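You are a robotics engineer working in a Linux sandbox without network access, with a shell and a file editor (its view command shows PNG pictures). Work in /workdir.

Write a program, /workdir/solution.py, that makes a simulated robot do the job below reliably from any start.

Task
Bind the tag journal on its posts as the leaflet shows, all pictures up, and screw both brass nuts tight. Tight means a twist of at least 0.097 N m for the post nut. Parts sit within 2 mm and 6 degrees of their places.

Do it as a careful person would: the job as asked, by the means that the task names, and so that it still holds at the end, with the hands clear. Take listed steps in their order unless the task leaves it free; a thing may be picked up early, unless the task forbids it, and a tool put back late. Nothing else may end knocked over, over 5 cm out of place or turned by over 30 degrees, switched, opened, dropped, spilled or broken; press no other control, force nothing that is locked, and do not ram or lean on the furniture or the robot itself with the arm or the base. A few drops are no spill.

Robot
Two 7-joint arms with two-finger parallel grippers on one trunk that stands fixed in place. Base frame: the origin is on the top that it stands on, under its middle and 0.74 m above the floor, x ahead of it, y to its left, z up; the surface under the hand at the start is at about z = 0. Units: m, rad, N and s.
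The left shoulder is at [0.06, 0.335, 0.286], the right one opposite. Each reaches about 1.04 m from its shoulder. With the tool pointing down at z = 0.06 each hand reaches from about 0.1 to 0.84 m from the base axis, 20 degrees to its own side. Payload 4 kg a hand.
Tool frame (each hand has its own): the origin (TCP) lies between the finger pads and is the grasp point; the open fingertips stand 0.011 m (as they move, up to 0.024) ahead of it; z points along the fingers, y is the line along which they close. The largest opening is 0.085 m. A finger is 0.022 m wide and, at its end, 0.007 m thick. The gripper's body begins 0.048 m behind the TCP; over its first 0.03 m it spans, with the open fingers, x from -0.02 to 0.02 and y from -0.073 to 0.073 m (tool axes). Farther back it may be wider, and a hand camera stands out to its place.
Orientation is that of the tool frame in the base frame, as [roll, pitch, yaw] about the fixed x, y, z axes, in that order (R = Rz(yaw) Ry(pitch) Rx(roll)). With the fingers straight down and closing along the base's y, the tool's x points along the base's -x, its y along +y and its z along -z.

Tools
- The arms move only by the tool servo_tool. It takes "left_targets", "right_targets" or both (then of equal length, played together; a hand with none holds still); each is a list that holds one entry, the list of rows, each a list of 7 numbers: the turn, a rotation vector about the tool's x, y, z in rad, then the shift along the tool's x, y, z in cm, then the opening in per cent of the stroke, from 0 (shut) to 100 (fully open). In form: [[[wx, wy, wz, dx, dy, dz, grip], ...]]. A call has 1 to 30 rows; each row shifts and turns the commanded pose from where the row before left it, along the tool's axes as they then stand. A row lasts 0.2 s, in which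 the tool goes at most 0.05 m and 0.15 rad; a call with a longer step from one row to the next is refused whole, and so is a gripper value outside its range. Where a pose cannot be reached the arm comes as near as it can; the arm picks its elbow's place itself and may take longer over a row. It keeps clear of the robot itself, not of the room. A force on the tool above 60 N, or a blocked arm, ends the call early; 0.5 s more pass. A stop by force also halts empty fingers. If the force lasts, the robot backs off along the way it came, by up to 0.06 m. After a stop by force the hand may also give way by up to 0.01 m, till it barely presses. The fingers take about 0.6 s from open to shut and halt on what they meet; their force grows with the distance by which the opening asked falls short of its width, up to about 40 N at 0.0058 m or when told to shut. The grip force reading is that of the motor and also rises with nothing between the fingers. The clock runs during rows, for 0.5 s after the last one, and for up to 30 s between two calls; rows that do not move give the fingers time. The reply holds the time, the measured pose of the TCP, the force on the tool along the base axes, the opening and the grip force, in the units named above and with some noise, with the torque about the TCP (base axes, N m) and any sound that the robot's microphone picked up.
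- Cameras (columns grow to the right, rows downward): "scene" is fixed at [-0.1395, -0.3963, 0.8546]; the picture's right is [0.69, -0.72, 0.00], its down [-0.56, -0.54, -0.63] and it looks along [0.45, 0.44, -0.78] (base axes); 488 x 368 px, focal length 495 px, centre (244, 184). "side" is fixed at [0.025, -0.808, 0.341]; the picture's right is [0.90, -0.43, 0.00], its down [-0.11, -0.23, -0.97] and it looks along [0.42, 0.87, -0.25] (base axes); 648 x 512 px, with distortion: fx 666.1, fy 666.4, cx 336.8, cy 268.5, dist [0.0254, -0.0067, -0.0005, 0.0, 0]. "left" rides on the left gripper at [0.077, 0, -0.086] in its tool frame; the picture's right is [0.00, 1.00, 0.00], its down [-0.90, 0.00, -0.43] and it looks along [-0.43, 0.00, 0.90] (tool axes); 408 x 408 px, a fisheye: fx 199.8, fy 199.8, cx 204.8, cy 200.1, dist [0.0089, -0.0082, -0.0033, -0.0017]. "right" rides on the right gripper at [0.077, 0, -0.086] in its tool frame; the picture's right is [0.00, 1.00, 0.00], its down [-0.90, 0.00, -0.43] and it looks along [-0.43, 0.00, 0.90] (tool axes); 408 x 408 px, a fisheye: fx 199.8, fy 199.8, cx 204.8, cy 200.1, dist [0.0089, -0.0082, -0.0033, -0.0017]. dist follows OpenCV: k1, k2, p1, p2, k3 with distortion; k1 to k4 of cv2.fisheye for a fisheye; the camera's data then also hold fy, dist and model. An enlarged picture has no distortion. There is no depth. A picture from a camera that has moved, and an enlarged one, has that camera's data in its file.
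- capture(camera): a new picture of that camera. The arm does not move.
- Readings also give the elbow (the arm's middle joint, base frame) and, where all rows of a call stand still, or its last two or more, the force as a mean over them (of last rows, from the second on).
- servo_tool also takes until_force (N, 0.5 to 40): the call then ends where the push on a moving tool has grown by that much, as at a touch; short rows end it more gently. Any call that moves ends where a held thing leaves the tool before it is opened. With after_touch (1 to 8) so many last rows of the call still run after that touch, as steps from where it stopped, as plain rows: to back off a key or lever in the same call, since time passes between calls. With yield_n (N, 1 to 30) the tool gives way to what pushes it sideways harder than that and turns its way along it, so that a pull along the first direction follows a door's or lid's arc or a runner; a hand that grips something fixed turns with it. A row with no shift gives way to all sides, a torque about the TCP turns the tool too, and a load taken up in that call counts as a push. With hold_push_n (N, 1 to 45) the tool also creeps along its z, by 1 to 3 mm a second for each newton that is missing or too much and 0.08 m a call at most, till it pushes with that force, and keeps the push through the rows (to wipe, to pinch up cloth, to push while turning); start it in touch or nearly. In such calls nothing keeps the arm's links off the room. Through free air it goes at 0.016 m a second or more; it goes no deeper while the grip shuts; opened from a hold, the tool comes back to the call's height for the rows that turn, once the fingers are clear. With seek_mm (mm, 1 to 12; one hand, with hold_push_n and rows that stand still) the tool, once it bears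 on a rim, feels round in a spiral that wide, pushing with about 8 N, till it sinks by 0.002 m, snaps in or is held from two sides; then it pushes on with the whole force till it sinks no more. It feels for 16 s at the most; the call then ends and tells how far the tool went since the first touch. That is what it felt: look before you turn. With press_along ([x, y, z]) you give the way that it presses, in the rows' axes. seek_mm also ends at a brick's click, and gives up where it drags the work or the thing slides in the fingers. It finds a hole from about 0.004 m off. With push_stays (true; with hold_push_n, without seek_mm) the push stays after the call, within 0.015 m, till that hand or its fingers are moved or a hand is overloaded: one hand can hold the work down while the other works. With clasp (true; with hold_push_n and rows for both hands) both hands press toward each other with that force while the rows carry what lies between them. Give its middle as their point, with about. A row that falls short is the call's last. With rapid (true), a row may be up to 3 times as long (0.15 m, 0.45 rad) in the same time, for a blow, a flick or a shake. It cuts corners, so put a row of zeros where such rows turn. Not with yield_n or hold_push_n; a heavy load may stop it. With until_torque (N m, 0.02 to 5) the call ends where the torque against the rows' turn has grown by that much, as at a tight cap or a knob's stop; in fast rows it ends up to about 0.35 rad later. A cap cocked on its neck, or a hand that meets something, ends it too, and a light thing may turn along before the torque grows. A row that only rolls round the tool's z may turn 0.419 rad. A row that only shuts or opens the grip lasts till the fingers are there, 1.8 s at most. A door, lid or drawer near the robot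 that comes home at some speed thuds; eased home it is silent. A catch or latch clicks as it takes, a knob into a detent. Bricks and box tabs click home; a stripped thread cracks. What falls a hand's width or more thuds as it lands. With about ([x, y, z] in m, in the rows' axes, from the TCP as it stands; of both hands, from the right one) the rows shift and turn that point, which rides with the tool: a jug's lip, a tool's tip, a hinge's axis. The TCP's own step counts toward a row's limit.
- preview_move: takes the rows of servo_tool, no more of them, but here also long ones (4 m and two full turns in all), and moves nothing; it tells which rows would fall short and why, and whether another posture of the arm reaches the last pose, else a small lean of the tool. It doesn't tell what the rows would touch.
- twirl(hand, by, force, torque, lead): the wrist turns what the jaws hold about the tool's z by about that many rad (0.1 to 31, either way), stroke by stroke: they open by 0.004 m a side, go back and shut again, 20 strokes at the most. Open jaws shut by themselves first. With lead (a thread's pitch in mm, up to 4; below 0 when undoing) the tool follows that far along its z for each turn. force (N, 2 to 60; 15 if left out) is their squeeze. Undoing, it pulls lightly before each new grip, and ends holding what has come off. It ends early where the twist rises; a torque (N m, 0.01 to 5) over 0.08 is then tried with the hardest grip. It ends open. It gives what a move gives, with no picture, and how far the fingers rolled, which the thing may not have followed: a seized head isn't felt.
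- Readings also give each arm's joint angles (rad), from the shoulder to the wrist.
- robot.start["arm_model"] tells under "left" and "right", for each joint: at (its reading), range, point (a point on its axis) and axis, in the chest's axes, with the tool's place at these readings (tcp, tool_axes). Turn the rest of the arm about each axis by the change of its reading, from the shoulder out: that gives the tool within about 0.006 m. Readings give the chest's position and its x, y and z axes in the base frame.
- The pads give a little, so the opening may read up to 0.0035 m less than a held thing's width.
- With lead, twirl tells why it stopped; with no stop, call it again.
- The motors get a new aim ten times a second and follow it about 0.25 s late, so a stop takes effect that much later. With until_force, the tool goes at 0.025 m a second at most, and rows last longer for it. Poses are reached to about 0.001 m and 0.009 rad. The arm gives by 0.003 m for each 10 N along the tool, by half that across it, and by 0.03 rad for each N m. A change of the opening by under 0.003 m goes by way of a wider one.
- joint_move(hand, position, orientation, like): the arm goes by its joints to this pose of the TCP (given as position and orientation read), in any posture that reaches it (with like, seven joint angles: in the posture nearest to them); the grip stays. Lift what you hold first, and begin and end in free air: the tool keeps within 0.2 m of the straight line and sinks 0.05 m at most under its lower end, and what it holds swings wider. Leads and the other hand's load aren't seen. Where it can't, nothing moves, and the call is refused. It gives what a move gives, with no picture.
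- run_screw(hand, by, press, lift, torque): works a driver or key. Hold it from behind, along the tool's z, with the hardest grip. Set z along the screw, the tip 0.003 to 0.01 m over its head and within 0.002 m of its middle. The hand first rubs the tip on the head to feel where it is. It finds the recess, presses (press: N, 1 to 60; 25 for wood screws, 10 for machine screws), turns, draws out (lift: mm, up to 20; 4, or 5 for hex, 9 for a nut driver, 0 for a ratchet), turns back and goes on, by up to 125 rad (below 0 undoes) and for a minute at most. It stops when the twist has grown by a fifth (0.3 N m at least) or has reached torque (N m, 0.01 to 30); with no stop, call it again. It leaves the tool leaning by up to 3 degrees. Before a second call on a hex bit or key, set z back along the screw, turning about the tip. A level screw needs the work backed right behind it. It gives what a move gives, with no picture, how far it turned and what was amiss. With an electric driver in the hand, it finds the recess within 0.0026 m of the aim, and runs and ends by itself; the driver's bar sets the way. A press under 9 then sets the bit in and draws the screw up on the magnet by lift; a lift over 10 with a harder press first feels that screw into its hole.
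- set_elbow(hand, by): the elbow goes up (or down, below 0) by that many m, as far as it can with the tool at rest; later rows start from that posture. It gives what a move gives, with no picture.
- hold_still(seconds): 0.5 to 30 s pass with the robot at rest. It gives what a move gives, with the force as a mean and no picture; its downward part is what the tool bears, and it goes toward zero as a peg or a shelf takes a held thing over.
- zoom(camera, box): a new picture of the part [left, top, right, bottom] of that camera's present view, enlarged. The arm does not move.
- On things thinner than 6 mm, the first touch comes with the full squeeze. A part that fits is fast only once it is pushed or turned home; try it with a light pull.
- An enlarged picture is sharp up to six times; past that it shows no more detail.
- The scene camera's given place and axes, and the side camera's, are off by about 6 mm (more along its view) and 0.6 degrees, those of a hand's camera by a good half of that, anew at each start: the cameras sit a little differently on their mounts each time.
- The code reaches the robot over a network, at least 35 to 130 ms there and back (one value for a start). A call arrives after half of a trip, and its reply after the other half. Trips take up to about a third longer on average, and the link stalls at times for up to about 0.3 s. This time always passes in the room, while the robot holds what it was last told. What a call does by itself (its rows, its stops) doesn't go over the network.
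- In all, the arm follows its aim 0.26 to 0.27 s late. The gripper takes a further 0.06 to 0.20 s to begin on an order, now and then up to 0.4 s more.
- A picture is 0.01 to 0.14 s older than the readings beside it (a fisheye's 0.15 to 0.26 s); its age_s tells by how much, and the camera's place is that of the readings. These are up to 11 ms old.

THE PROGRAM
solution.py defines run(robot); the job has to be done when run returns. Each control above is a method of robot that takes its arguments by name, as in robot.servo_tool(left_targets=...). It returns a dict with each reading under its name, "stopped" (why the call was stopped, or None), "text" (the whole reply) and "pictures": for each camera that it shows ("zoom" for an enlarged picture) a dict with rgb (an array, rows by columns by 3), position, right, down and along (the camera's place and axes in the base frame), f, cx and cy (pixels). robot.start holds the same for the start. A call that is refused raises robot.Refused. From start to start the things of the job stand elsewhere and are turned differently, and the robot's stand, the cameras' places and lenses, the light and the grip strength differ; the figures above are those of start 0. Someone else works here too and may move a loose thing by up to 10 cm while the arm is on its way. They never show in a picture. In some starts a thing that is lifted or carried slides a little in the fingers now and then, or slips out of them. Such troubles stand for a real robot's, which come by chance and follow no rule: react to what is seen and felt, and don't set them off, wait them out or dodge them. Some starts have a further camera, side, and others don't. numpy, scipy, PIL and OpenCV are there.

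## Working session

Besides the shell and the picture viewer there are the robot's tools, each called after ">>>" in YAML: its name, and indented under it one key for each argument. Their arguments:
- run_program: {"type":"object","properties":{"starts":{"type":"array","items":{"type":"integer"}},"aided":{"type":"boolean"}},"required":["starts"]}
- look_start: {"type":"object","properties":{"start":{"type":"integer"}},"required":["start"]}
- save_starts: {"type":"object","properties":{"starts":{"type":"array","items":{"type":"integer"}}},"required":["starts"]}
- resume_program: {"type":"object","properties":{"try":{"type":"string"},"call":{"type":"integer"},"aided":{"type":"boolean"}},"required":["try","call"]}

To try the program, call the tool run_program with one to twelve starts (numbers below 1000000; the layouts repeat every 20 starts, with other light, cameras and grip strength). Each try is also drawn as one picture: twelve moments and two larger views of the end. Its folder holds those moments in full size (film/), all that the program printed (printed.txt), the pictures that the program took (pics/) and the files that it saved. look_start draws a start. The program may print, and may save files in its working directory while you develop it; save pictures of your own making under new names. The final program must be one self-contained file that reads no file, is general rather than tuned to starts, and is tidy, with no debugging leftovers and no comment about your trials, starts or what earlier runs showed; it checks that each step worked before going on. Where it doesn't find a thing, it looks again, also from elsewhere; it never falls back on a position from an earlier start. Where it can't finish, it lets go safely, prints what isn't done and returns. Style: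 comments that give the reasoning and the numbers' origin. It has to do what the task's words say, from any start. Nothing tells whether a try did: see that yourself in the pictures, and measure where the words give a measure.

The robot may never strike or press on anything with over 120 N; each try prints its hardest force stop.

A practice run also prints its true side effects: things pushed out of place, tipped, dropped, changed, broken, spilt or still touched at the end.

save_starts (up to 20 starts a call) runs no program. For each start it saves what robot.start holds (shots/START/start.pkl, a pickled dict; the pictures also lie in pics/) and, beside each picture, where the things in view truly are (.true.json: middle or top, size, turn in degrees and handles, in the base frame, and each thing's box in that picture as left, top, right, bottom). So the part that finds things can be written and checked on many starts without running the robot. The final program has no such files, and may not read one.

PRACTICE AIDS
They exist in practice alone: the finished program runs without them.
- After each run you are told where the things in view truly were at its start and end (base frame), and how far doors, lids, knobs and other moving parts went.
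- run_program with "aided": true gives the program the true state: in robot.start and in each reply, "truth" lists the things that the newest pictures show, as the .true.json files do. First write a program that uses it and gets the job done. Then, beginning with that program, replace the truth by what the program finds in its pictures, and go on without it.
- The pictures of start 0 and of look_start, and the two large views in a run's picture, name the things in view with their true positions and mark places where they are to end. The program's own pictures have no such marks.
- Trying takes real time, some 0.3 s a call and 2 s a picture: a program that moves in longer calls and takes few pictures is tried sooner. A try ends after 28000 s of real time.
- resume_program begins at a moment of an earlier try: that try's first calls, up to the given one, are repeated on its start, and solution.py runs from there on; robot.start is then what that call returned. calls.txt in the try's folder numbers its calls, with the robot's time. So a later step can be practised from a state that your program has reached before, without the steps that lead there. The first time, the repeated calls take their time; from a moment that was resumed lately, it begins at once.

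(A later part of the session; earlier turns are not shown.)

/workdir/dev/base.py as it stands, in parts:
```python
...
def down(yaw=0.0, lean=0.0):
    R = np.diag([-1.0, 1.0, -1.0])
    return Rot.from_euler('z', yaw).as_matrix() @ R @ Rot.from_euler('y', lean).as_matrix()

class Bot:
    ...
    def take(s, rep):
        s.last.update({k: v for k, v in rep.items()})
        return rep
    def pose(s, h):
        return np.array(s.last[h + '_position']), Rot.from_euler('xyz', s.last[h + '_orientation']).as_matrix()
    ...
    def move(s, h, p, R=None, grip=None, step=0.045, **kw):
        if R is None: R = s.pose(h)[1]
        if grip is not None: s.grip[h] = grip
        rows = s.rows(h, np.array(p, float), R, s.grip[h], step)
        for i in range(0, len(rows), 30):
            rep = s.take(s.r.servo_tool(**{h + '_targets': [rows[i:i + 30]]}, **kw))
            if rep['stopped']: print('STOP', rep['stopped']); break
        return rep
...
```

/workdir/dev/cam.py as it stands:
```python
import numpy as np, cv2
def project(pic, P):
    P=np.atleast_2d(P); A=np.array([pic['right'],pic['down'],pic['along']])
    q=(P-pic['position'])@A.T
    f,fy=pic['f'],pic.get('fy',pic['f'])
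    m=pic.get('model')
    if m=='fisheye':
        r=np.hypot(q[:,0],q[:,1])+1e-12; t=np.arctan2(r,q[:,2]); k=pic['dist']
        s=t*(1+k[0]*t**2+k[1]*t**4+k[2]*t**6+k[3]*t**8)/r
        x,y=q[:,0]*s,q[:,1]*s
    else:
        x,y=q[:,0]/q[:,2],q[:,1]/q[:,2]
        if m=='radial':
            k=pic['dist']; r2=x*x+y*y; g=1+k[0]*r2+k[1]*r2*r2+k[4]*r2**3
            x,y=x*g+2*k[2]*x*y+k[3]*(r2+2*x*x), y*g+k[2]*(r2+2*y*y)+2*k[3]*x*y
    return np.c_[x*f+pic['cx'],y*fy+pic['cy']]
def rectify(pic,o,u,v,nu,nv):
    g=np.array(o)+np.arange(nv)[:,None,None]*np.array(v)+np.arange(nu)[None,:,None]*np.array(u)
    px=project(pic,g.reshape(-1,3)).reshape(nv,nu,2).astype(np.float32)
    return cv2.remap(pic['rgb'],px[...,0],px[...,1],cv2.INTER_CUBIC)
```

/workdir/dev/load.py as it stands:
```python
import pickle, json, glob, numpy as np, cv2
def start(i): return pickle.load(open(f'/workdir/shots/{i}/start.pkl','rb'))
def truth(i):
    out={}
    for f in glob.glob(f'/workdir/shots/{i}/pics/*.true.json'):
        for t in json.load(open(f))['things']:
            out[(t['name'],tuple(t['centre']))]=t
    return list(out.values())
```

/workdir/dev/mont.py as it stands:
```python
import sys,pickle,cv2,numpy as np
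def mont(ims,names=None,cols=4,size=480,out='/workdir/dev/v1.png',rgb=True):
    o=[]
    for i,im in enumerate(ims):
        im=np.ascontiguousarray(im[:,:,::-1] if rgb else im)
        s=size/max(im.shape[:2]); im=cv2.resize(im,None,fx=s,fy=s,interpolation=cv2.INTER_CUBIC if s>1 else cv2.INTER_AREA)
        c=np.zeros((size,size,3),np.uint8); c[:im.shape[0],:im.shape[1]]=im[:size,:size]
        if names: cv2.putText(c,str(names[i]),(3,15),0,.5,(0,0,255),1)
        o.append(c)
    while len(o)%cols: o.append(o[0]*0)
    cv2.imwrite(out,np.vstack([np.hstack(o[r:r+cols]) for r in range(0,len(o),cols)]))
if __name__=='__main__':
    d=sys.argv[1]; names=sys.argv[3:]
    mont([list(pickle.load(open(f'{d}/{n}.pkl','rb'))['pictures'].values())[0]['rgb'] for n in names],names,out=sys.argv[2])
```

View /workdir/dev/v1.png

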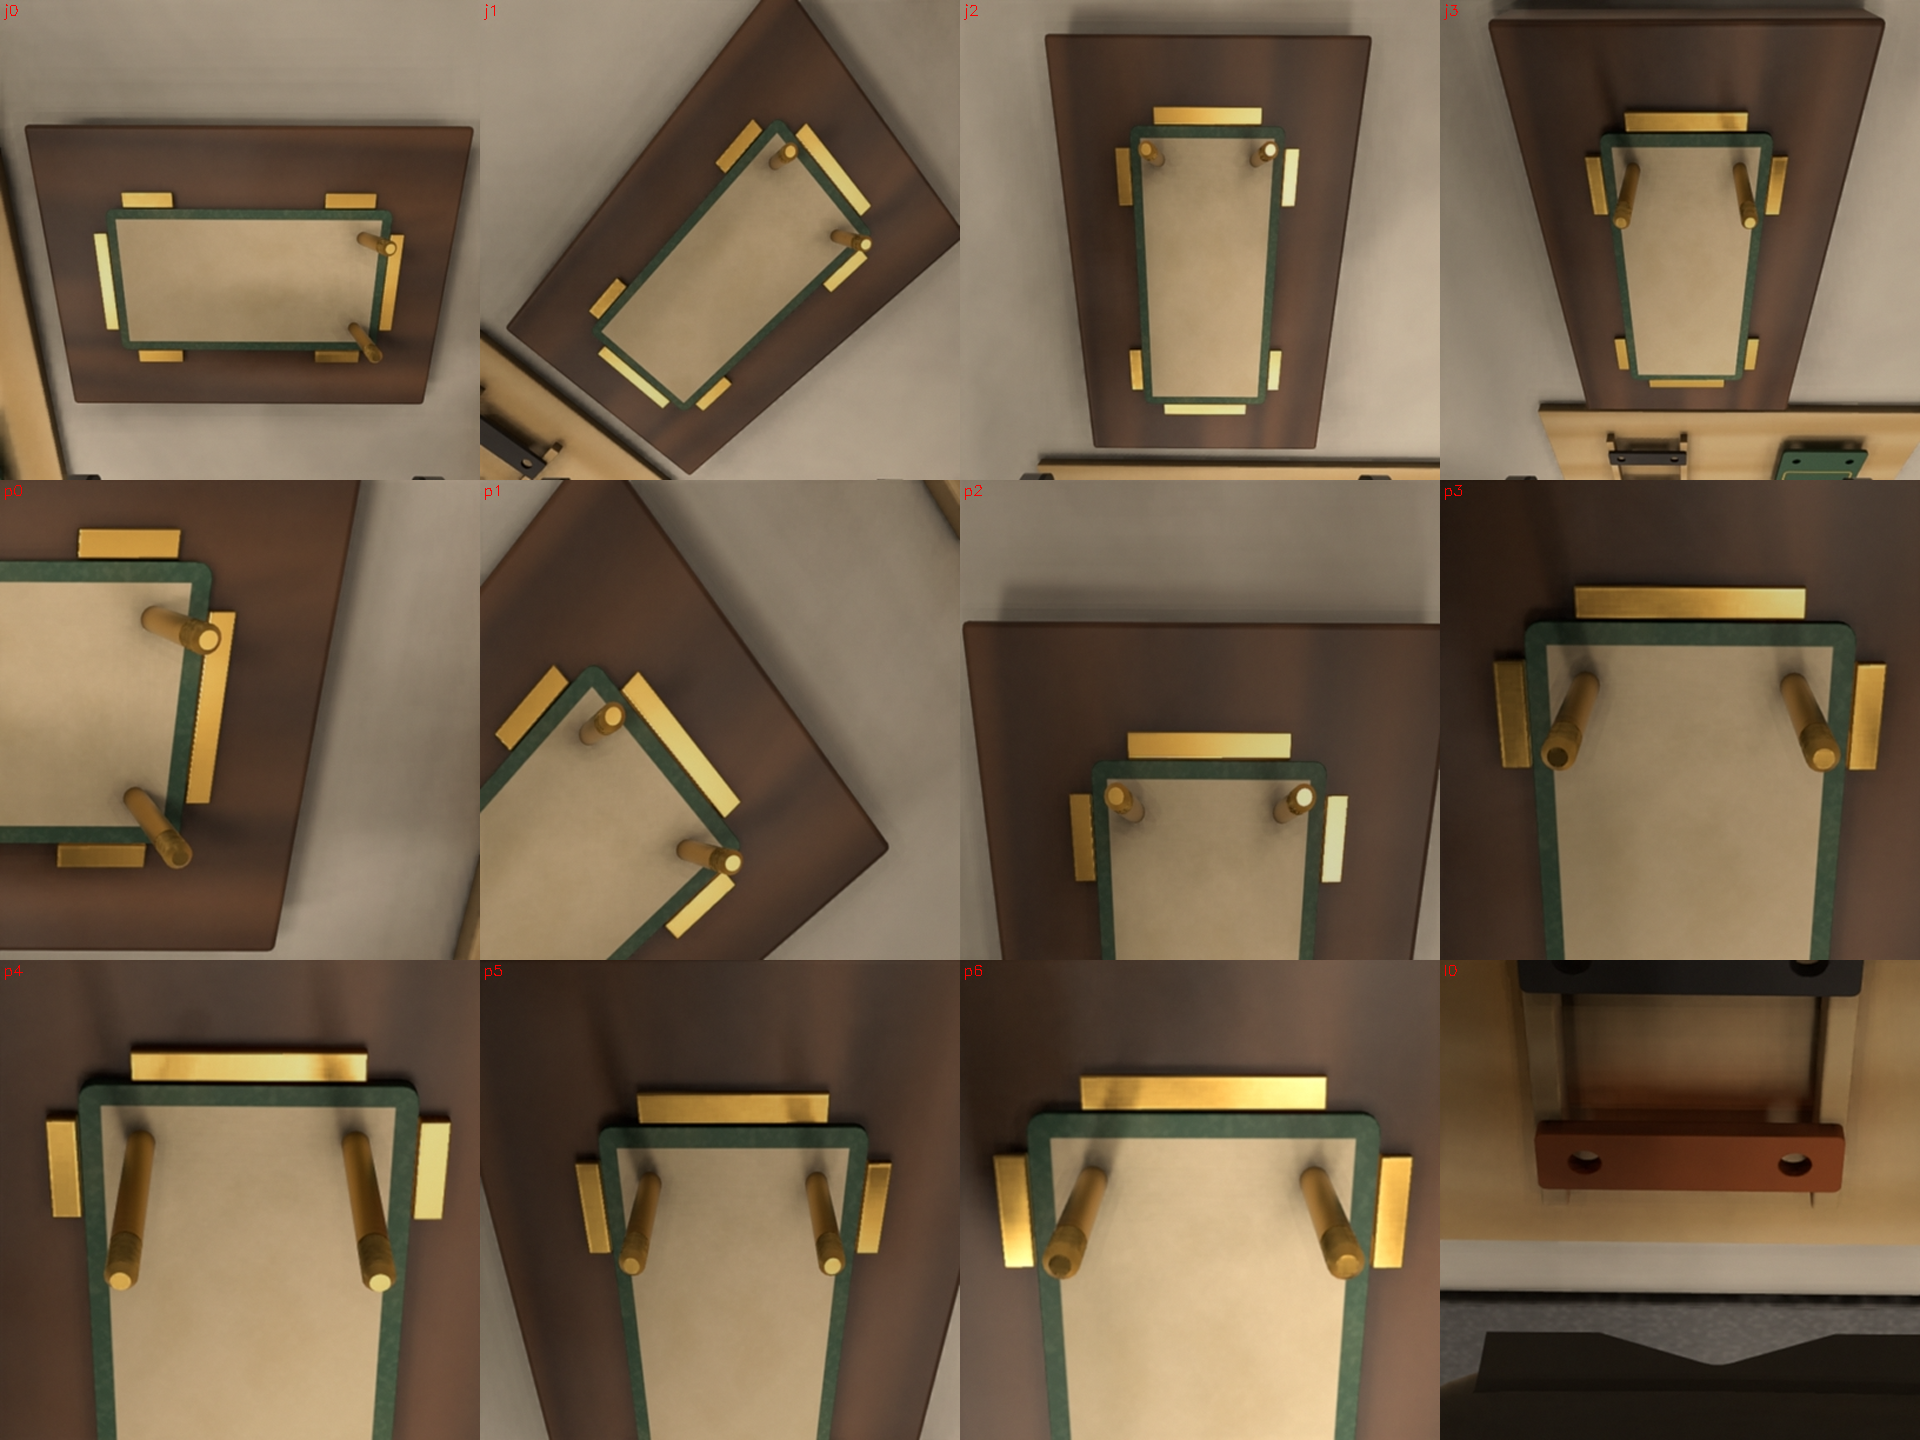

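View /workdir/dev/v2.png

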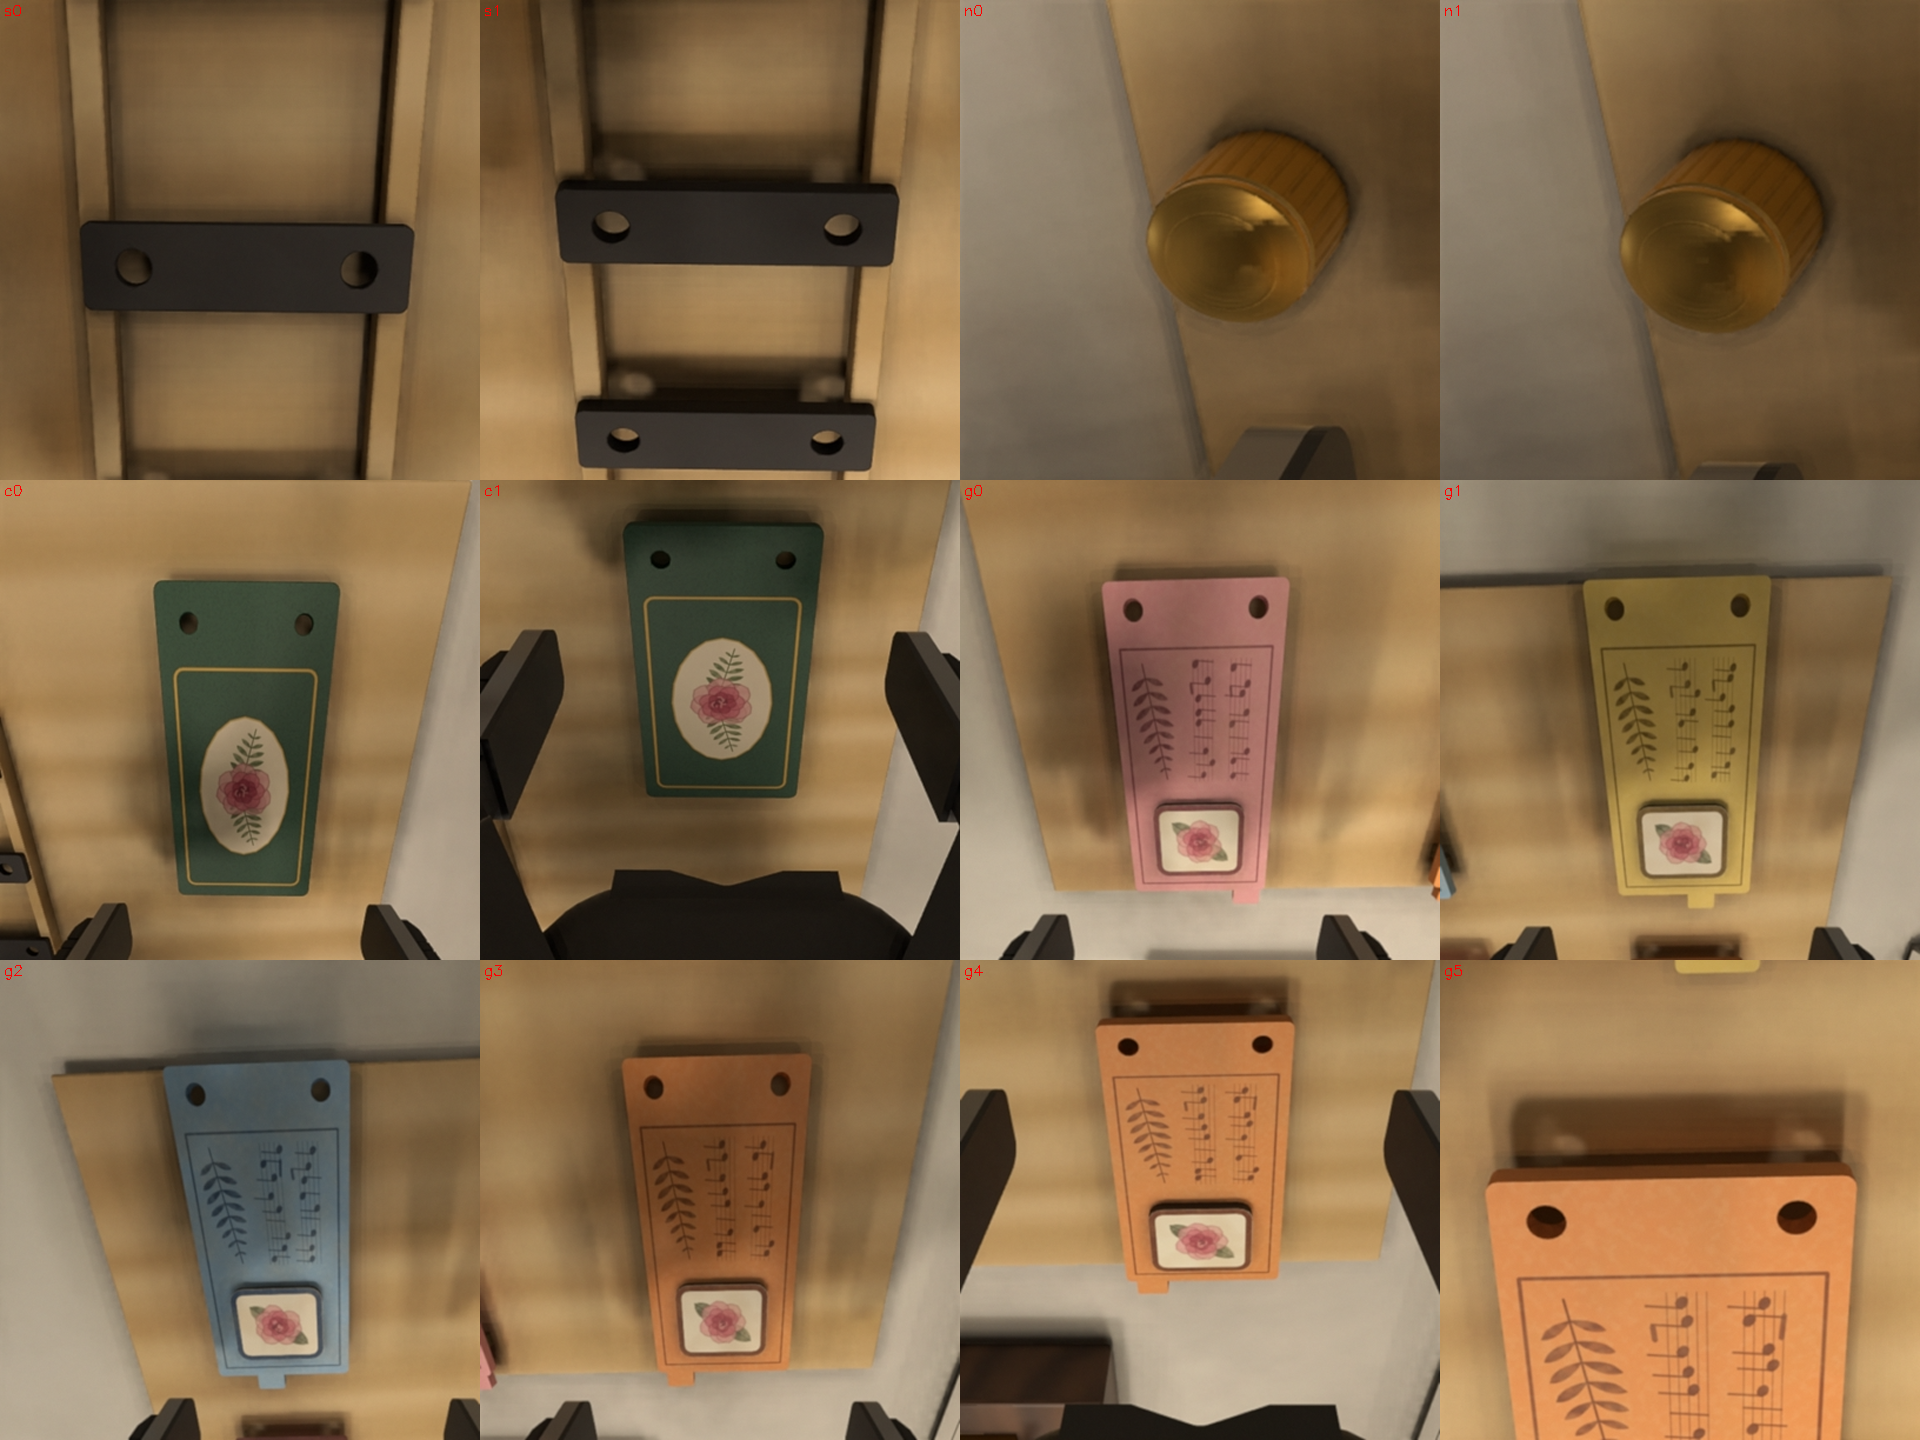

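```bash
cd /workdir/dev; cat > m1.py <<'E'
import pickle,numpy as np,cv2
from cam import *; from mont import mont
D='../runs/004_start0/'
def L(n):
    r=pickle.load(open(D+n+'.pkl','rb')); return r['pictures']['zoom']
ims=[]
for n,c,z in [('j2',(0.295,-0.005),0.029),('c0',(0.39,-0.197),0.019),('g0',(0.268,0.195),0.02),('s0',(0.268,-0.242),0.019)]:
    s=0.0002
    im=rectify(L(n),(c[0]-0.048,c[1]+0.09,z),(s,0,0),(0,-s,0),480,900).copy()
    for k in range(0,900,50): cv2.line(im,(0,k),(12,k),(255,255,255))
    for k in range(0,480,50): cv2.line(im,(k,0),(k,12),(255,255,255))
    ims.append(im)
cv2.imwrite('v1.png',np.hstack(ims)[:,:,::-1])
r=pickle.load(open(D+'j2.pkl','rb')); print(r.keys())
E
python3 m1.py; head -8 ../runs/004_start0/printed.txt | cut -c1-600
```

```text
dict_keys(['stopped', 'text', '1.84 times; it has an f, cx and cy of its own', 'pictures'])
every row is in reach
every row is in reach
every row is in reach
right hand would fall short: row 1 (row 1: joint 6, 7 at its end (1 is at the shoulder); short by 0.001 m and 0.332 rad; another posture of the arm reaches the last pose)
j0 [117, 62, 285, 230] 1.88 times; it has an f, cx and cy of its own [ 0.3389 -0.0023  0.1296] [3.14, -0.007, 3.141]
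p0 [220, 112, 309, 201] 3.76 times; it has an f, cx and cy of its own [ 0.3389 -0.0023  0.1296] [3.14, -0.007, 3.141]
j1 [120, 58, 290, 228] 1.83 times; it has an f, cx and cy of its own [ 0.327  -0.0387  0.1286] [-3.141, 0.002, 2.344]
p1 [206, 59, 300, 153] 2.89 times; it has an f, cx and cy of its own [ 0.327  -0.0387  0.1286] [-3.141, 0.002, 2.344]
```

View /workdir/dev/v1.png

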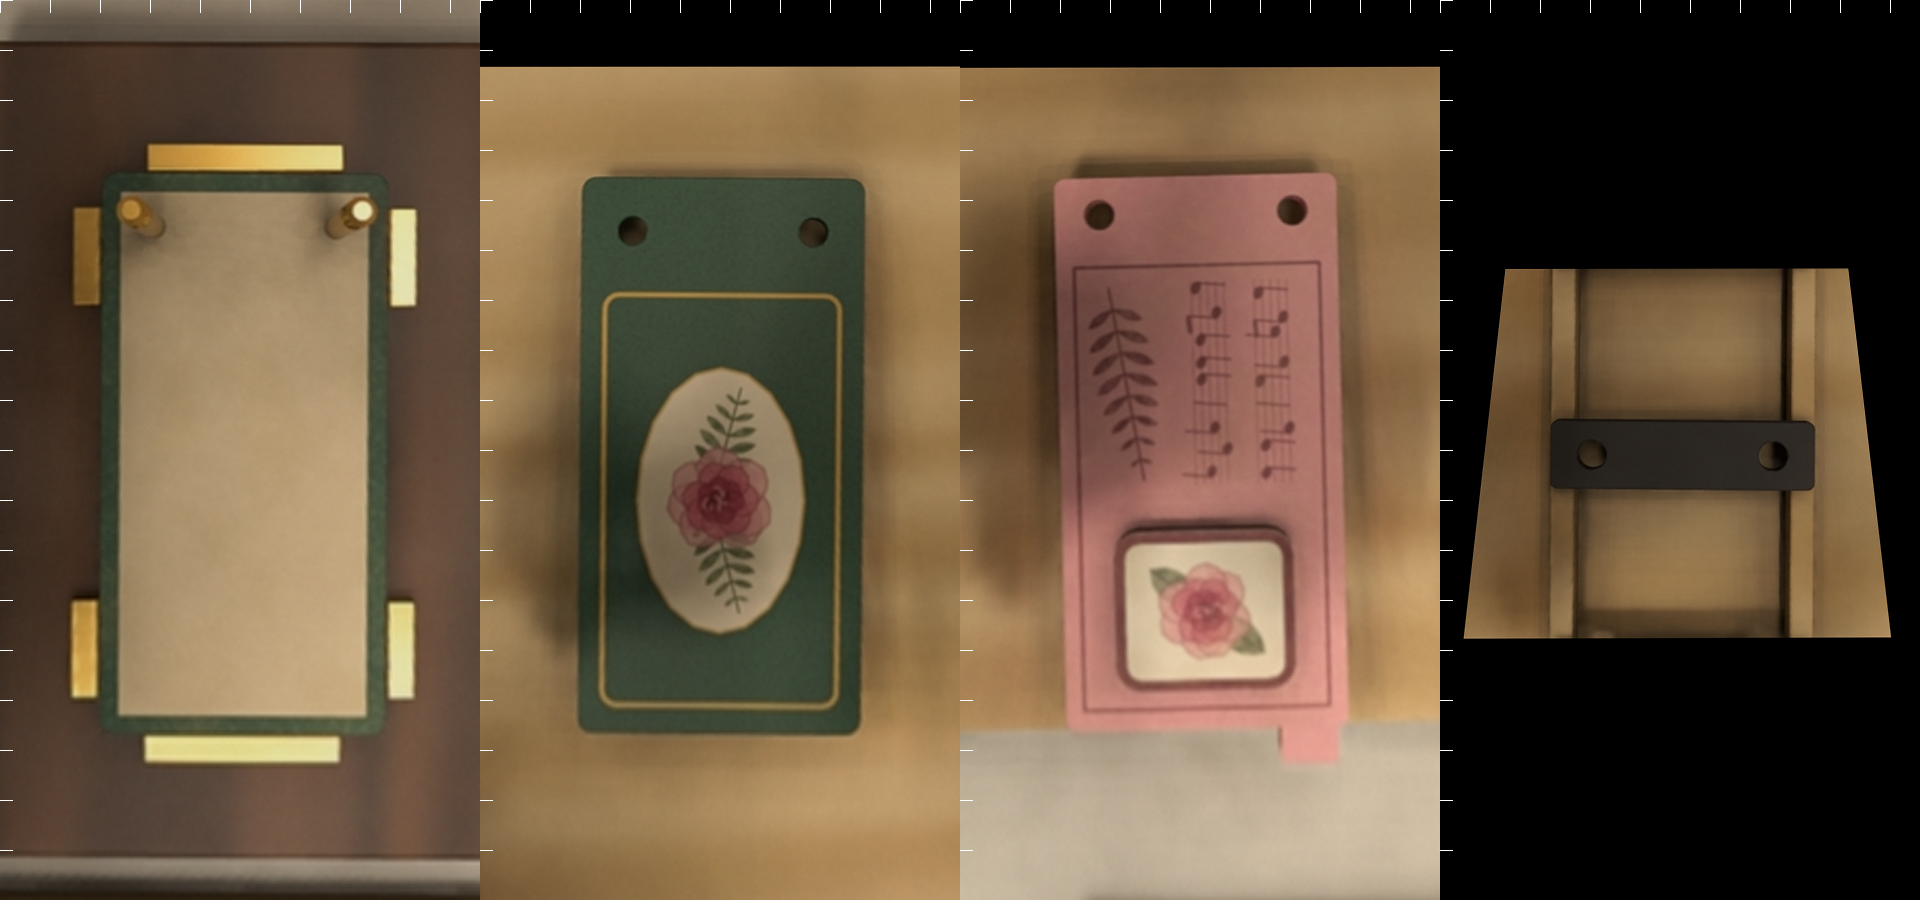

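```bash
cd /workdir/dev; python3 -c "
from load import *
from scipy.spatial.transform import Rotation as Rot
o=[]
for i in range(20):
    s=start(i)
    for h in ('left','right'):
        p=s['pictures'][h]; R=Rot.from_euler('xyz',s[h+'_orientation']).as_matrix()
        o.append([*(R.T@(p['position']-s[h+'_position'])),*(R.T@p['along']),*(R.T@p['right']),p['f'],p['cx'],p['cy'],*p['dist']])
o=np.array(o); np.set_printoptions(precision=5,suppress=True); print(o.mean(0)); print(o.std(0))
"
cat > edge0.py <<'E'
import pickle,numpy as np,cv2
from scipy.spatial.transform import Rotation as Rot
from scipy.optimize import least_squares
from scipy.ndimage import gaussian_filter1d
from mont import mont
np.set_printoptions(precision=3,suppress=True,linewidth=200)
class V:
    def __init__(s,pic,h):
        s.pic=pic; s.h=h; s.im=pic['rgb'].astype(np.float32)
        A=np.array([pic['right'],pic['down'],pic['along']],float); u,_,vt=np.linalg.svd(A); s.A=u@vt; s.p=np.array(pic['position'])
    def proj(s,P,m,off=-0.5):
        q=Rot.from_rotvec(m[3:6]).apply((P-s.p)@s.A.T-m[:3],inverse=True)
        return q[:,:2]/q[:,2:]*s.pic['f']+[s.pic['cx']+off,s.pic['cy']+off]
def seg(a,b,n):
    a,b=np.array(a,float),np.array(b,float); t=(np.arange(n)+.5)/n
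    return np.c_[a+t[:,None]*(b-a),np.tile((b-a)/np.linalg.norm(b-a),(n,1))]
def rect(x0,x1,hw,z,c=0.004,n=(30,14)):
    return np.vstack([seg((x0+c,-hw,z),(x1-c,-hw,z),n[0]),seg((x1,-hw+c,z),(x1,hw-c,z),n[1]),seg((x1-c,hw,z),(x0+c,hw,z),n[0]),seg((x0,hw-c,z),(x0,-hw+c,z),n[1])])
def circ(x,y,z,r,n=20):
    a=np.arange(n)/n*2*np.pi
    return np.c_[x+r*np.cos(a),y+r*np.sin(a),0*a+z,-np.sin(a),np.cos(a),0*a]
def place(M,pose):
    R=Rot.from_rotvec([pose[3],pose[4],0])*Rot.from_euler('z',pose[5])
    return R.apply(M[:,:3])+pose[:3],R.apply(M[:,3:])
def search(v,P,T,m,reach,kind):
    a=v.proj(P,m); t=v.proj(P+T*1e-4,m)-a; t/=np.linalg.norm(t,axis=1)[:,None]; n=np.c_[t[:,1],-t[:,0]]
    s=np.arange(-reach-3,reach+3.01,.25)
    prof=0
    for k in(-1,0,1):
        g=(a[:,None]+s[None,:,None]*n[:,None]+k*t[:,None]).astype(np.float32)
        prof=prof+cv2.remap(v.im,g[...,0],g[...,1],cv2.INTER_CUBIC,borderMode=cv2.BORDER_REPLICATE)/3
    d=np.linalg.norm(gaussian_filter1d(prof,3,axis=1,order=1),axis=2)*4
    d2=gaussian_filter1d(prof.mean(2),5,axis=1,order=2)*16
    sc=np.where(kind[:,None]==0,d,d2*kind[:,None])
    w=sc*np.exp(-.5*(s/reach)**2); w[:,:12]=0; w[:,-12:]=0
    w[:,1:-1][(sc[:,1:-1]<sc[:,2:])|(sc[:,1:-1]<sc[:,:-2])]=0
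    i=np.clip(w.argmax(1),1,len(s)-2); r=np.arange(len(a))
    l,c,h=sc[r,i-1],sc[r,i],sc[r,i+1]
    off=s[i]+.25*np.clip(.5*(l-h)/(l-2*c+h-1e-9),-.5,.5)
    ok=(w[r,i]>1.0)&(a>5).all(1)&(a<402).all(1)
    return a+off[:,None]*n,n,ok
E
cat > m2.py <<'E'
from edge0 import *
D='../runs/004_start0/'
def L(n,h): return V(pickle.load(open(D+n+'.pkl','rb'))['pictures']['zoom'],h)
views=[L(n,'right') for n in 'j0 j1 j2 j3 p0 p1 p2 p3 p4 p5'.split()]
def model(d):
    M=[rect(-.007+d[0],.099+d[1],.025+d[2],0), rect(-.011,.103,.029,0,.006)]
    if stage>0: M+=[circ(d[3],s*(.0185+d[4]),.040+d[5],.0015+d[6]) for s in(-1,1)]
    return np.vstack(M)
x=np.r_[np.zeros(6),.295,.041,.029,0,0,-np.pi/2,np.zeros(7)]
for it,reach in enumerate([14,10,7,5,3,2,2,3,3,2,2]):
    stage=it>6
    obs=[]
    for v in views:
        M=model(x[12:]); P,T=place(M,x[6:12]); obs.append(search(v,P,T,x[:6],reach,np.zeros(len(M))))
        if it<4: obs[-1][2][88:]=False
    def res(x):
        P,T=place(model(x[12:]),x[6:12])
        return np.r_[np.concatenate([((v.proj(P,x[:6])-e)*n).sum(1)[ok] for v,(e,n,ok) in zip(views,obs)]),x[12:]*(1e5 if it<4 else 1e2)]
    x=least_squares(res,x,loss='cauchy',f_scale=max(.3,reach/6),x_scale=1e-3).x
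    r=res(x); print(reach,np.median(abs(r)),x*1e3)
ims=[]
for v,(e,n,ok) in zip(views,obs):
    im=cv2.resize(v.pic['rgb'],None,fx=2,fy=2,interpolation=cv2.INTER_CUBIC); P,T=place(model(x[12:]),x[6:12]); a=v.proj(P,x[:6])
    r=((a-e)*n).sum(1); print([ (round(float(np.median(r[s][ok[s]])),2),round(float(np.median(abs(r[s][ok[s]]))),2)) for s in (slice(0,88),slice(88,176),slice(176,None))])
    for q in a: cv2.circle(im,tuple(np.round((q*2+.5)*8).astype(int)),10,(255,0,0),-1,cv2.LINE_AA,3)
    ims.append(im)
mont(ims[:2]+ims[5:9],cols=3,size=640)
E
python3 m2.py
```

```text
[  0.0768   -0.00003  -0.08604  -0.43023  -0.00013   0.90272   0.00019
   1.        0.00023 199.8     204.8     200.1       0.0089   -0.0082
  -0.0033   -0.0017 ]
[0.00038 0.00048 0.00062 0.00107 0.00099 0.00052 0.00113 0.      0.0009
 0.      0.      0.      0.      0.      0.      0.     ]
14 0.5330459660843161 [   -0.384    -2.638    -2.801   -16.166    -1.208    -6.716   294.847    40.877    30.074   -14.174    -6.495 -1568.246    -0.004     0.004    -0.013     0.        0.        0.        0.   ]
10 0.1526969600779307 [   -0.822    -1.498    -2.803    -7.497    -1.211    -7.045   294.462    40.923    28.932   -12.627    -3.808 -1569.336    -0.001     0.001     0.062     0.        0.        0.        0.   ]
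7 0.0815135288714772 [   -1.009    -1.263    -2.909    -5.922    -0.605    -6.7     294.392    40.995    28.806    -8.552    -2.821 -1569.237    -0.        0.        0.111     0.        0.        0.        0.   ]
5 0.07189898373954376 [   -1.014    -1.216    -2.921    -5.698    -0.574    -6.764   294.39     40.995    28.802    -8.053    -2.889 -1569.163    -0.        0.        0.118     0.        0.        0.        0.   ]
3 0.1701785897407125 [   -1.061    -1.403    -2.966    -6.463    -0.401    -6.505   294.399    41.001    28.782    -5.035    -2.96  -1569.29     -0.04      0.142     0.139     0.        0.        0.        0.   ]
2 0.1525077647797304 [   -1.085    -1.248    -2.986    -5.573    -0.339    -6.523   294.398    40.959    28.693    -4.616    -1.689 -1569.482    -0.095     0.149     0.16      0.        0.        0.        0.   ]
2 0.16882116380430345 [   -1.107    -1.165    -2.981    -5.075    -0.258    -6.499   294.389    40.931    28.625    -4.758    -2.208 -1569.402    -0.126     0.135     0.167     0.        0.        0.        0.   ]
3 0.19482639324105513 [   -1.186    -1.048    -2.909    -4.938     0.361    -6.174   294.451    40.935    28.856    -4.413    -0.427 -1569.44     -0.07      0.074     0.135     0.024     0.024    -0.179    -0.009]
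3 0.19522557848665995 [   -1.197    -1.056    -2.909    -5.045     0.424    -6.157   294.449    40.957    28.908    -4.256    -0.41  -1569.376    -0.043     0.089     0.128     0.048     0.021    -0.224    -0.007]
2 0.179383141418567 [   -1.202    -0.902    -2.935    -4.194     0.434    -6.213   294.446    40.889    28.803    -4.27     -0.388 -1569.464    -0.125     0.059     0.148    -0.023     0.022    -0.087    -0.006]
2 0.18214195697385685 [   -1.201    -0.831    -2.939    -3.811     0.433    -6.222   294.447    40.858    28.763    -4.27     -0.374 -1569.411    -0.161     0.041     0.156    -0.053     0.022    -0.034    -0.005]
[(0.03, 0.07), (0.54, 0.69), (-0.05, 0.32)]
[(0.04, 0.05), (0.35, 0.48), (0.07, 0.08)]
[(0.01, 0.12), (0.43, 0.49), (-0.02, 0.1)]
[(0.1, 0.13), (-0.06, 0.25), (-0.0, 0.25)]
[(0.07, 0.09), (-0.2, 0.25), (0.07, 0.4)]
[(0.13, 0.16), (-0.28, 0.32), (0.08, 0.16)]
[(0.03, 0.12), (-0.37, 0.43), (0.04, 0.19)]
[(-0.16, 0.2), (-0.13, 0.21), (-0.12, 0.36)]
[(-0.06, 0.11), (-0.15, 0.4), (-0.02, 0.11)]
[(-0.12, 0.13), (0.01, 0.25), (0.09, 0.22)]
```

```bash
cd /workdir; cat dev/base.py dev/cam.py > solution.py; cat >> solution.py <<'E'

np.set_printoptions(precision=2, suppress=True, linewidth=150)
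def run(robot):
    b = Bot(robot); h = 'right'
    def st(tag):
        L = b.last
        print(tag, 't', L['time'], np.array(L[h + '_position']) * 1e3, L[h + '_orientation'], L[h + '_force'], L[h + '_finger_gap'], L['stopped'])
    def rows(r, **k):
        return b.take(robot.servo_tool(right_targets=[r], **k))
    b.move(h, [0.40, -0.0, 0.2], down(-1.57)); st('a')
    b.move(h, [0.42, -0.0, 0.06], down(-1.57)); st('a')
    for i in range(2): rows([[0, 0, 0, 0, 0, 0, 100]]); st('zero')
    for d in (0.03, 0.03, 0.03, -0.03, -0.03, -0.03, .1, -.1):
        rows([[0, 0, 0, d, 0, 0, 100]]); st(f'x{d}')
    for d in (0.03, 0.03, -0.03, -0.03, .1, -.1):
        rows([[0, 0, 0, 0, d, 0, 100]]); st(f'y{d}')
    for d in (0.03, 0.03, -0.03, -0.03, .1, -.1):
        rows([[0, 0, 0, 0, 0, d, 100]]); st(f'z{d}')
    for d in (0.003, 0.003, -0.006):
        rows([[0, 0, d, 0, 0, 0, 100]]); st(f'rz{d}')
    for g in (100, 76, 64, 30, 18, 0):
        b.move(h, [0.42, -0.0, 0.035], down(-1.57), grip=g)
        rows([[0, 0, 0, 0, 0, 0, g]] * 2); st(f'g{g}')
        r = rows([[0, 0, 0, 0, 0, .1, g]] * 30, until_force=2); st(f'touch{g}')
        b.take(robot.hold_still(seconds=1)); st('  held'); print(b.last[h + '_mean force'])
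    print(r['text'])
    b.move(h, [0.42, -0.0, 0.15], down(-1.57), grip=100)
    print(robot.preview_move(right_targets=[[[0, 0, 0, -30, -20, 10, 100], [0, 0, 0, 80, 0, 0, 100]]]))
E
```

```text
(no output)
```

>>> run_program:
  starts: [0]

```text
start 0: the program ran to its end; ended at 71 s after 53 calls; force stops 0; side effects: none; picture: runs/005_start0/film.png
truly, at the start (base frame, m): page block middle [0.268, 0.195, 0.019], turned -89.0 degrees; spacer strip middle [0.268, -0.15, 0.018], turned -90.0 degrees; page block middle [0.388, 0.342, 0.019], turned -89.0 degrees; spacer strip middle [0.268, -0.196, 0.018], turned -90.0 degrees; page block middle [0.264, 0.338, 0.019], turned -89.0 degrees; spacer strip middle [0.268, -0.242, 0.018], turned -90.0 degrees; page block middle [0.392, 0.198, 0.019], turned -89.0 degrees; spacer strip middle [0.267, -0.288, 0.018], turned -90.0 degrees; front cover middle [0.39, -0.197, 0.018], turned -90.0 degrees; leather strip middle [0.267, -0.334, 0.018], turned -90.0 degrees; post nut middle [0.104, -0.124, 0.007], turned -103.0 degrees; post nut middle [0.211, -0.244, 0.015], turned 148.0 degrees; leaflet middle [0.599, 0.039, 0.133], turned -91.0 degrees; spacer board middle [0.328, -0.242, 0.008], turned -90.0 degrees; back cover middle [0.295, -0.005, 0.048], turned -90.0 degrees; page board middle [0.328, 0.269, 0.008], turned -89.0 degrees
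truly, at the end (base frame, m): page block middle [0.268, 0.195, 0.019], turned -89.0 degrees; spacer strip middle [0.268, -0.15, 0.018], turned -90.0 degrees; page block middle [0.388, 0.342, 0.019], turned -89.0 degrees; spacer strip middle [0.268, -0.196, 0.018], turned -90.0 degrees; page block middle [0.264, 0.338, 0.019], turned -89.0 degrees; spacer strip middle [0.268, -0.242, 0.018], turned -90.0 degrees; page block middle [0.392, 0.198, 0.019], turned -89.0 degrees; spacer strip middle [0.267, -0.288, 0.018], turned -90.0 degrees; front cover middle [0.39, -0.197, 0.018], turned -90.0 degrees; leather strip middle [0.267, -0.334, 0.018], turned -90.0 degrees; post nut middle [0.104, -0.124, 0.007], turned -103.0 degrees; post nut middle [0.211, -0.244, 0.015], turned 148.0 degrees; back cover middle [0.295, -0.005, 0.048], turned -90.0 degrees; binding jig middle [0.295, -0.005, 0.014], turned -90.0 degrees; leaflet middle [0.599, 0.039, 0.133], turned -91.0 degrees; spacer board middle [0.328, -0.242, 0.008], turned -90.0 degrees
6, 0.0, 1.576] [-0.4, -1.0, 0.5] 0.0254 stopped in row 13 (right hand): the force on the tool changed by as much as was asked; the commanded pose now lies on the row's line, as far along as the tool got
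  held t 55.8 [419.3  -0.4  23.8] [-3.136, 0.0, 1.576] [0.1, 0.1, 0.4] 0.0254 None
[0.12, -0.04, 0.25]
g18 t 58.1 [420.3   0.7  34.9] [-3.141, -0.004, 1.571] [-0.3, 0.5, -0.8] 0.0153 None
touch18 t 61.5 [420.8   0.4  24.3] [-3.141, -0.004, 1.571] [-0.4, -0.6, 1.0] 0.0153 stopped in row 14 (right hand): the force on the tool changed by as much as was asked; the commanded pose now lies on the row's line, as far along as the tool got
  held t 63.0 [420.1  -0.3  24.4] [-3.141, -0.004, 1.571] [-0.3, -0.6, -0.4] 0.0153 None
[0.0, -0.08, 0.05]
g0 t 65.3 [420.3  -0.1  34.7] [-3.141, -0.004, 1.571] [-0.4, 0.2, 0.4] 0.0 None
touch0 t 68.5 [420.2   0.3  23.7] [-3.141, -0.004, 1.571] [0.4, -0.1, 0.5] 0.0 stopped in row 13 (right hand): the force on the tool changed by as much as was asked; the commanded pose now lies on the row's line, as far along as the tool got
  held t 70.0 [420.2   0.4  23.7] [-3.141, -0.004, 1.571] [0.2, 0.0, 0.6] 0.0 None
[0.09, -0.06, 0.01]
time: 68.5
left_position: [0.4409, 0.1303, 0.2621]
left_orientation: [3.142, 0.0, 3.142]
left_force: [0.3, -0.2, -0.1]
left_moment: [0.0, 0.01, 0.02]
left_finger_gap: 0.0853
left_finger_force: 0.1
left_joint angles: [0.049, 0.4, -0.618, 1.588, 0.241, 1.23, 2.431]
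left_elbow: [0.2212, 0.3299, 0.6747]
right_position: [0.4202, 0.0003, 0.0237]
right_orientation: [-3.141, -0.004, 1.571]
right_force: [0.4, -0.1, 0.5]
right_moment: [-0.01, 0.04, -0.01]
right_finger_gap: 0.0
right_finger_force: 29.7
right_joint angles: [0.487, 0.834, -0.401, 1.693, 0.459, 0.707, 0.447]
right_elbow: [0.3376, -0.1878, 0.5691]
right joints allow a turn about the tool's z of: [4.712, -3.142]
chest position: [-0.0001, 0.0002, 0.2859]
chest axes: [[1.0, 0.0, 0.0], [0.0, 1.0, 0.0], [0.0, 0.0, 1.0]]
stopped in row 13 (right hand): the force on the tool changed by as much as was asked; the commanded pose now lies on the row's line, as far along as the tool got
{'stopped': None, 'text': 'right hand would fall short: row 1, 2 (row 1: joint 4 at its end (1 is at the shoulder); short by 0.075 m and 0.0 rad; no clear posture reaches the last pose from here)', 'right hand would fall short': 'row 1, 2 (row 1: joint 4 at its end (1 is at the shoulder); short by 0.075 m and 0.0 rad; no clear posture reaches the last pose from here)', 'pictures': {}}
```

```bash
cd /workdir; cat runs/005_start0/printed.txt | grep -v -E "^(left|chest)"
```

```text
a t 3.1 [399.1  -2.6 198.8] [3.138, -0.03, 1.557] [-0.3, -7.2, 1.8] 0.0853 None
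a t 4.5 [419.4  -0.9  59.8] [-3.135, 0.03, 1.585] [-0.5, 0.3, -0.3] 0.0853 None
zero t 5.2 [419.3  -1.   60.7] [-3.136, 0.03, 1.585] [-0.5, 0.3, -0.5] 0.0853 None
zero t 6.0 [419.3  -1.   60.7] [-3.136, 0.03, 1.585] [-0.3, -0.2, -1.0] 0.0853 None
x0.03 t 6.8 [419.3  -1.   60.6] [-3.136, 0.03, 1.585] [0.4, 0.3, -0.4] 0.0853 None
x0.03 t 7.5 [419.3  -1.   60.7] [-3.136, 0.03, 1.585] [0.9, 0.1, 0.0] 0.0853 None
x0.03 t 8.3 [419.3  -1.   60.7] [-3.136, 0.03, 1.585] [-0.8, 0.3, 0.9] 0.0853 None
x-0.03 t 9.1 [419.3  -1.   60.7] [-3.136, 0.03, 1.585] [0.5, 0.3, 0.5] 0.0853 None
x-0.03 t 9.9 [419.3  -1.   60.7] [-3.136, 0.03, 1.585] [0.8, 0.1, 0.2] 0.0853 None
x-0.03 t 10.7 [420.1  -2.1  60.6] [-3.136, 0.03, 1.585] [0.0, -0.7, 0.4] 0.0853 None
x0.1 t 11.4 [420.1  -0.3  61.7] [-3.136, 0.03, 1.585] [-0.6, 0.3, 0.3] 0.0853 None
x-0.1 t 12.2 [419.7  -2.   61.3] [-3.136, 0.03, 1.585] [-1.4, -0.1, 0.1] 0.0853 None
y0.03 t 13.0 [419.8  -1.9  61.5] [-3.136, 0.03, 1.585] [-0.8, -0.2, 1.1] 0.0853 None
y0.03 t 13.8 [419.8  -1.9  61.4] [-3.136, 0.03, 1.585] [-0.1, 0.7, -0.5] 0.0853 None
y-0.03 t 14.5 [419.8  -1.9  61.4] [-3.136, 0.03, 1.585] [-0.4, -0.4, -0.3] 0.0853 None
y-0.03 t 15.3 [419.8  -1.9  61.4] [-3.136, 0.03, 1.585] [-0.7, -0.3, -0.1] 0.0853 None
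y0.1 t 16.1 [421.5  -1.9  61.4] [-3.136, 0.03, 1.585] [-0.1, 0.4, -1.1] 0.0853 None
y-0.1 t 16.9 [419.5  -1.8  60.8] [-3.136, 0.03, 1.586] [0.2, 0.5, -0.4] 0.0853 None
z0.03 t 17.6 [420.2  -1.3  61.1] [-3.137, 0.03, 1.585] [0.0, 0.3, -0.4] 0.0853 None
z0.03 t 18.4 [420.3  -1.3  61.1] [-3.137, 0.03, 1.585] [-0.6, 0.3, 0.8] 0.0853 None
z-0.03 t 19.2 [419.4  -2.2  59.8] [-3.137, 0.03, 1.585] [-0.4, -0.7, -0.8] 0.0853 None
z-0.03 t 20.0 [419.5  -2.3  60.9] [-3.137, 0.03, 1.585] [-0.2, 0.3, 0.2] 0.0853 None
z0.1 t 20.7 [419.   -2.2  59.7] [-3.137, 0.03, 1.585] [0.5, 0.4, 0.5] 0.0853 None
z-0.1 t 21.5 [418.8  -1.3  61.2] [-3.137, 0.03, 1.585] [0.6, -0.2, -0.1] 0.0853 None
rz0.003 t 22.3 [418.9  -1.4  61.2] [-3.137, 0.03, 1.585] [0.5, -0.4, 0.1] 0.0853 None
rz0.003 t 23.1 [420.5  -1.4  61. ] [-3.137, 0.03, 1.585] [-0.1, -0.2, 0.3] 0.0853 None
rz-0.006 t 23.8 [420.3  -1.4  61. ] [-3.137, 0.03, 1.585] [-0.6, -0.2, -0.1] 0.0853 None
g100 t 25.6 [420.    1.1  34.6] [-3.14, 0.002, 1.574] [0.4, 0.1, -0.5] 0.0853 None
touch100 t 31.4 [419.7   0.1  10.8] [3.142, 0.002, 1.574] [-1.4, -0.4, 0.2] 0.0853 stopped in row 26 (right hand): the force on the tool changed by as much as was asked; the commanded pose now lies on the row's line, as far along as the tool got
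  held t 32.9 [419.8   0.1  10.8] [3.142, 0.002, 1.574] [1.2, -0.2, 1.0] 0.0853 None
[-0.25, -0.2, 0.66]
g76 t 35.2 [420.6   0.3  35.4] [3.142, 0.002, 1.574] [-0.5, 0.2, -0.1] 0.0653 None
touch76 t 39.8 [419.8   0.8  17.8] [3.142, 0.002, 1.574] [-0.5, 0.4, -0.1] 0.0653 stopped in row 20 (right hand): the force on the tool changed by as much as was asked; the commanded pose now lies on the row's line, as far along as the tool got
  held t 41.3 [419.9   0.8  17.8] [3.142, 0.002, 1.574] [0.2, 0.0, 0.5] 0.0653 None
[-0.1, -0.08, 0.16]
g64 t 43.6 [419.3  -0.   34.3] [3.136, -0.001, 1.566] [0.5, -0.5, -0.4] 0.0544 None
touch64 t 47.4 [420.2  -0.7  20.1] [3.138, -0.001, 1.566] [-0.1, 0.5, 0.4] 0.0544 stopped in row 16 (right hand): the force on the tool changed by as much as was asked; the commanded pose now lies on the row's line, as far along as the tool got
  held t 48.9 [420.2  -0.6  20.1] [3.136, -0.001, 1.566] [0.4, -0.4, 0.2] 0.0544 None
[-0.21, -0.13, 0.32]
g30 t 51.2 [420.4  -0.5  35.1] [-3.136, 0.0, 1.576] [0.4, 0.3, -0.1] 0.0254 None
touch30 t 54.3 [419.3  -0.4  23.8] [-3.136, 0.0, 1.576] [-0.4, -1.0, 0.5] 0.0254 stopped in row 13 (right hand): the force on the tool changed by as much as was asked; the commanded pose now lies on the row's line, as far along as the tool got
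  held t 55.8 [419.3  -0.4  23.8] [-3.136, 0.0, 1.576] [0.1, 0.1, 0.4] 0.0254 None
[0.12, -0.04, 0.25]
g18 t 58.1 [420.3   0.7  34.9] [-3.141, -0.004, 1.571] [-0.3, 0.5, -0.8] 0.0153 None
touch18 t 61.5 [420.8   0.4  24.3] [-3.141, -0.004, 1.571] [-0.4, -0.6, 1.0] 0.0153 stopped in row 14 (right hand): the force on the tool changed by as much as was asked; the commanded pose now lies on the row's line, as far along as the tool got
  held t 63.0 [420.1  -0.3  24.4] [-3.141, -0.004, 1.571] [-0.3, -0.6, -0.4] 0.0153 None
[0.0, -0.08, 0.05]
g0 t 65.3 [420.3  -0.1  34.7] [-3.141, -0.004, 1.571] [-0.4, 0.2, 0.4] 0.0 None
touch0 t 68.5 [420.2   0.3  23.7] [-3.141, -0.004, 1.571] [0.4, -0.1, 0.5] 0.0 stopped in row 13 (right hand): the force on the tool changed by as much as was asked; the commanded pose now lies on the row's line, as far along as the tool got
  held t 70.0 [420.2   0.4  23.7] [-3.141, -0.004, 1.571] [0.2, 0.0, 0.6] 0.0 None
[0.09, -0.06, 0.01]
time: 68.5
right_position: [0.4202, 0.0003, 0.0237]
right_orientation: [-3.141, -0.004, 1.571]
right_force: [0.4, -0.1, 0.5]
right_moment: [-0.01, 0.04, -0.01]
right_finger_gap: 0.0
right_finger_force: 29.7
right_joint angles: [0.487, 0.834, -0.401, 1.693, 0.459, 0.707, 0.447]
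right_elbow: [0.3376, -0.1878, 0.5691]
right joints allow a turn about the tool's z of: [4.712, -3.142]
stopped in row 13 (right hand): the force on the tool changed by as much as was asked; the commanded pose now lies on the row's line, as far along as the tool got
{'stopped': None, 'text': 'right hand would fall short: row 1, 2 (row 1: joint 4 at its end (1 is at the shoulder); short by 0.075 m and 0.0 rad; no clear posture reaches the last pose from here)', 'right hand would fall short': 'row 1, 2 (row 1: joint 4 at its end (1 is at the shoulder); short by 0.075 m and 0.0 rad; no clear posture reaches the last pose from here)', 'pictures': {}}
```

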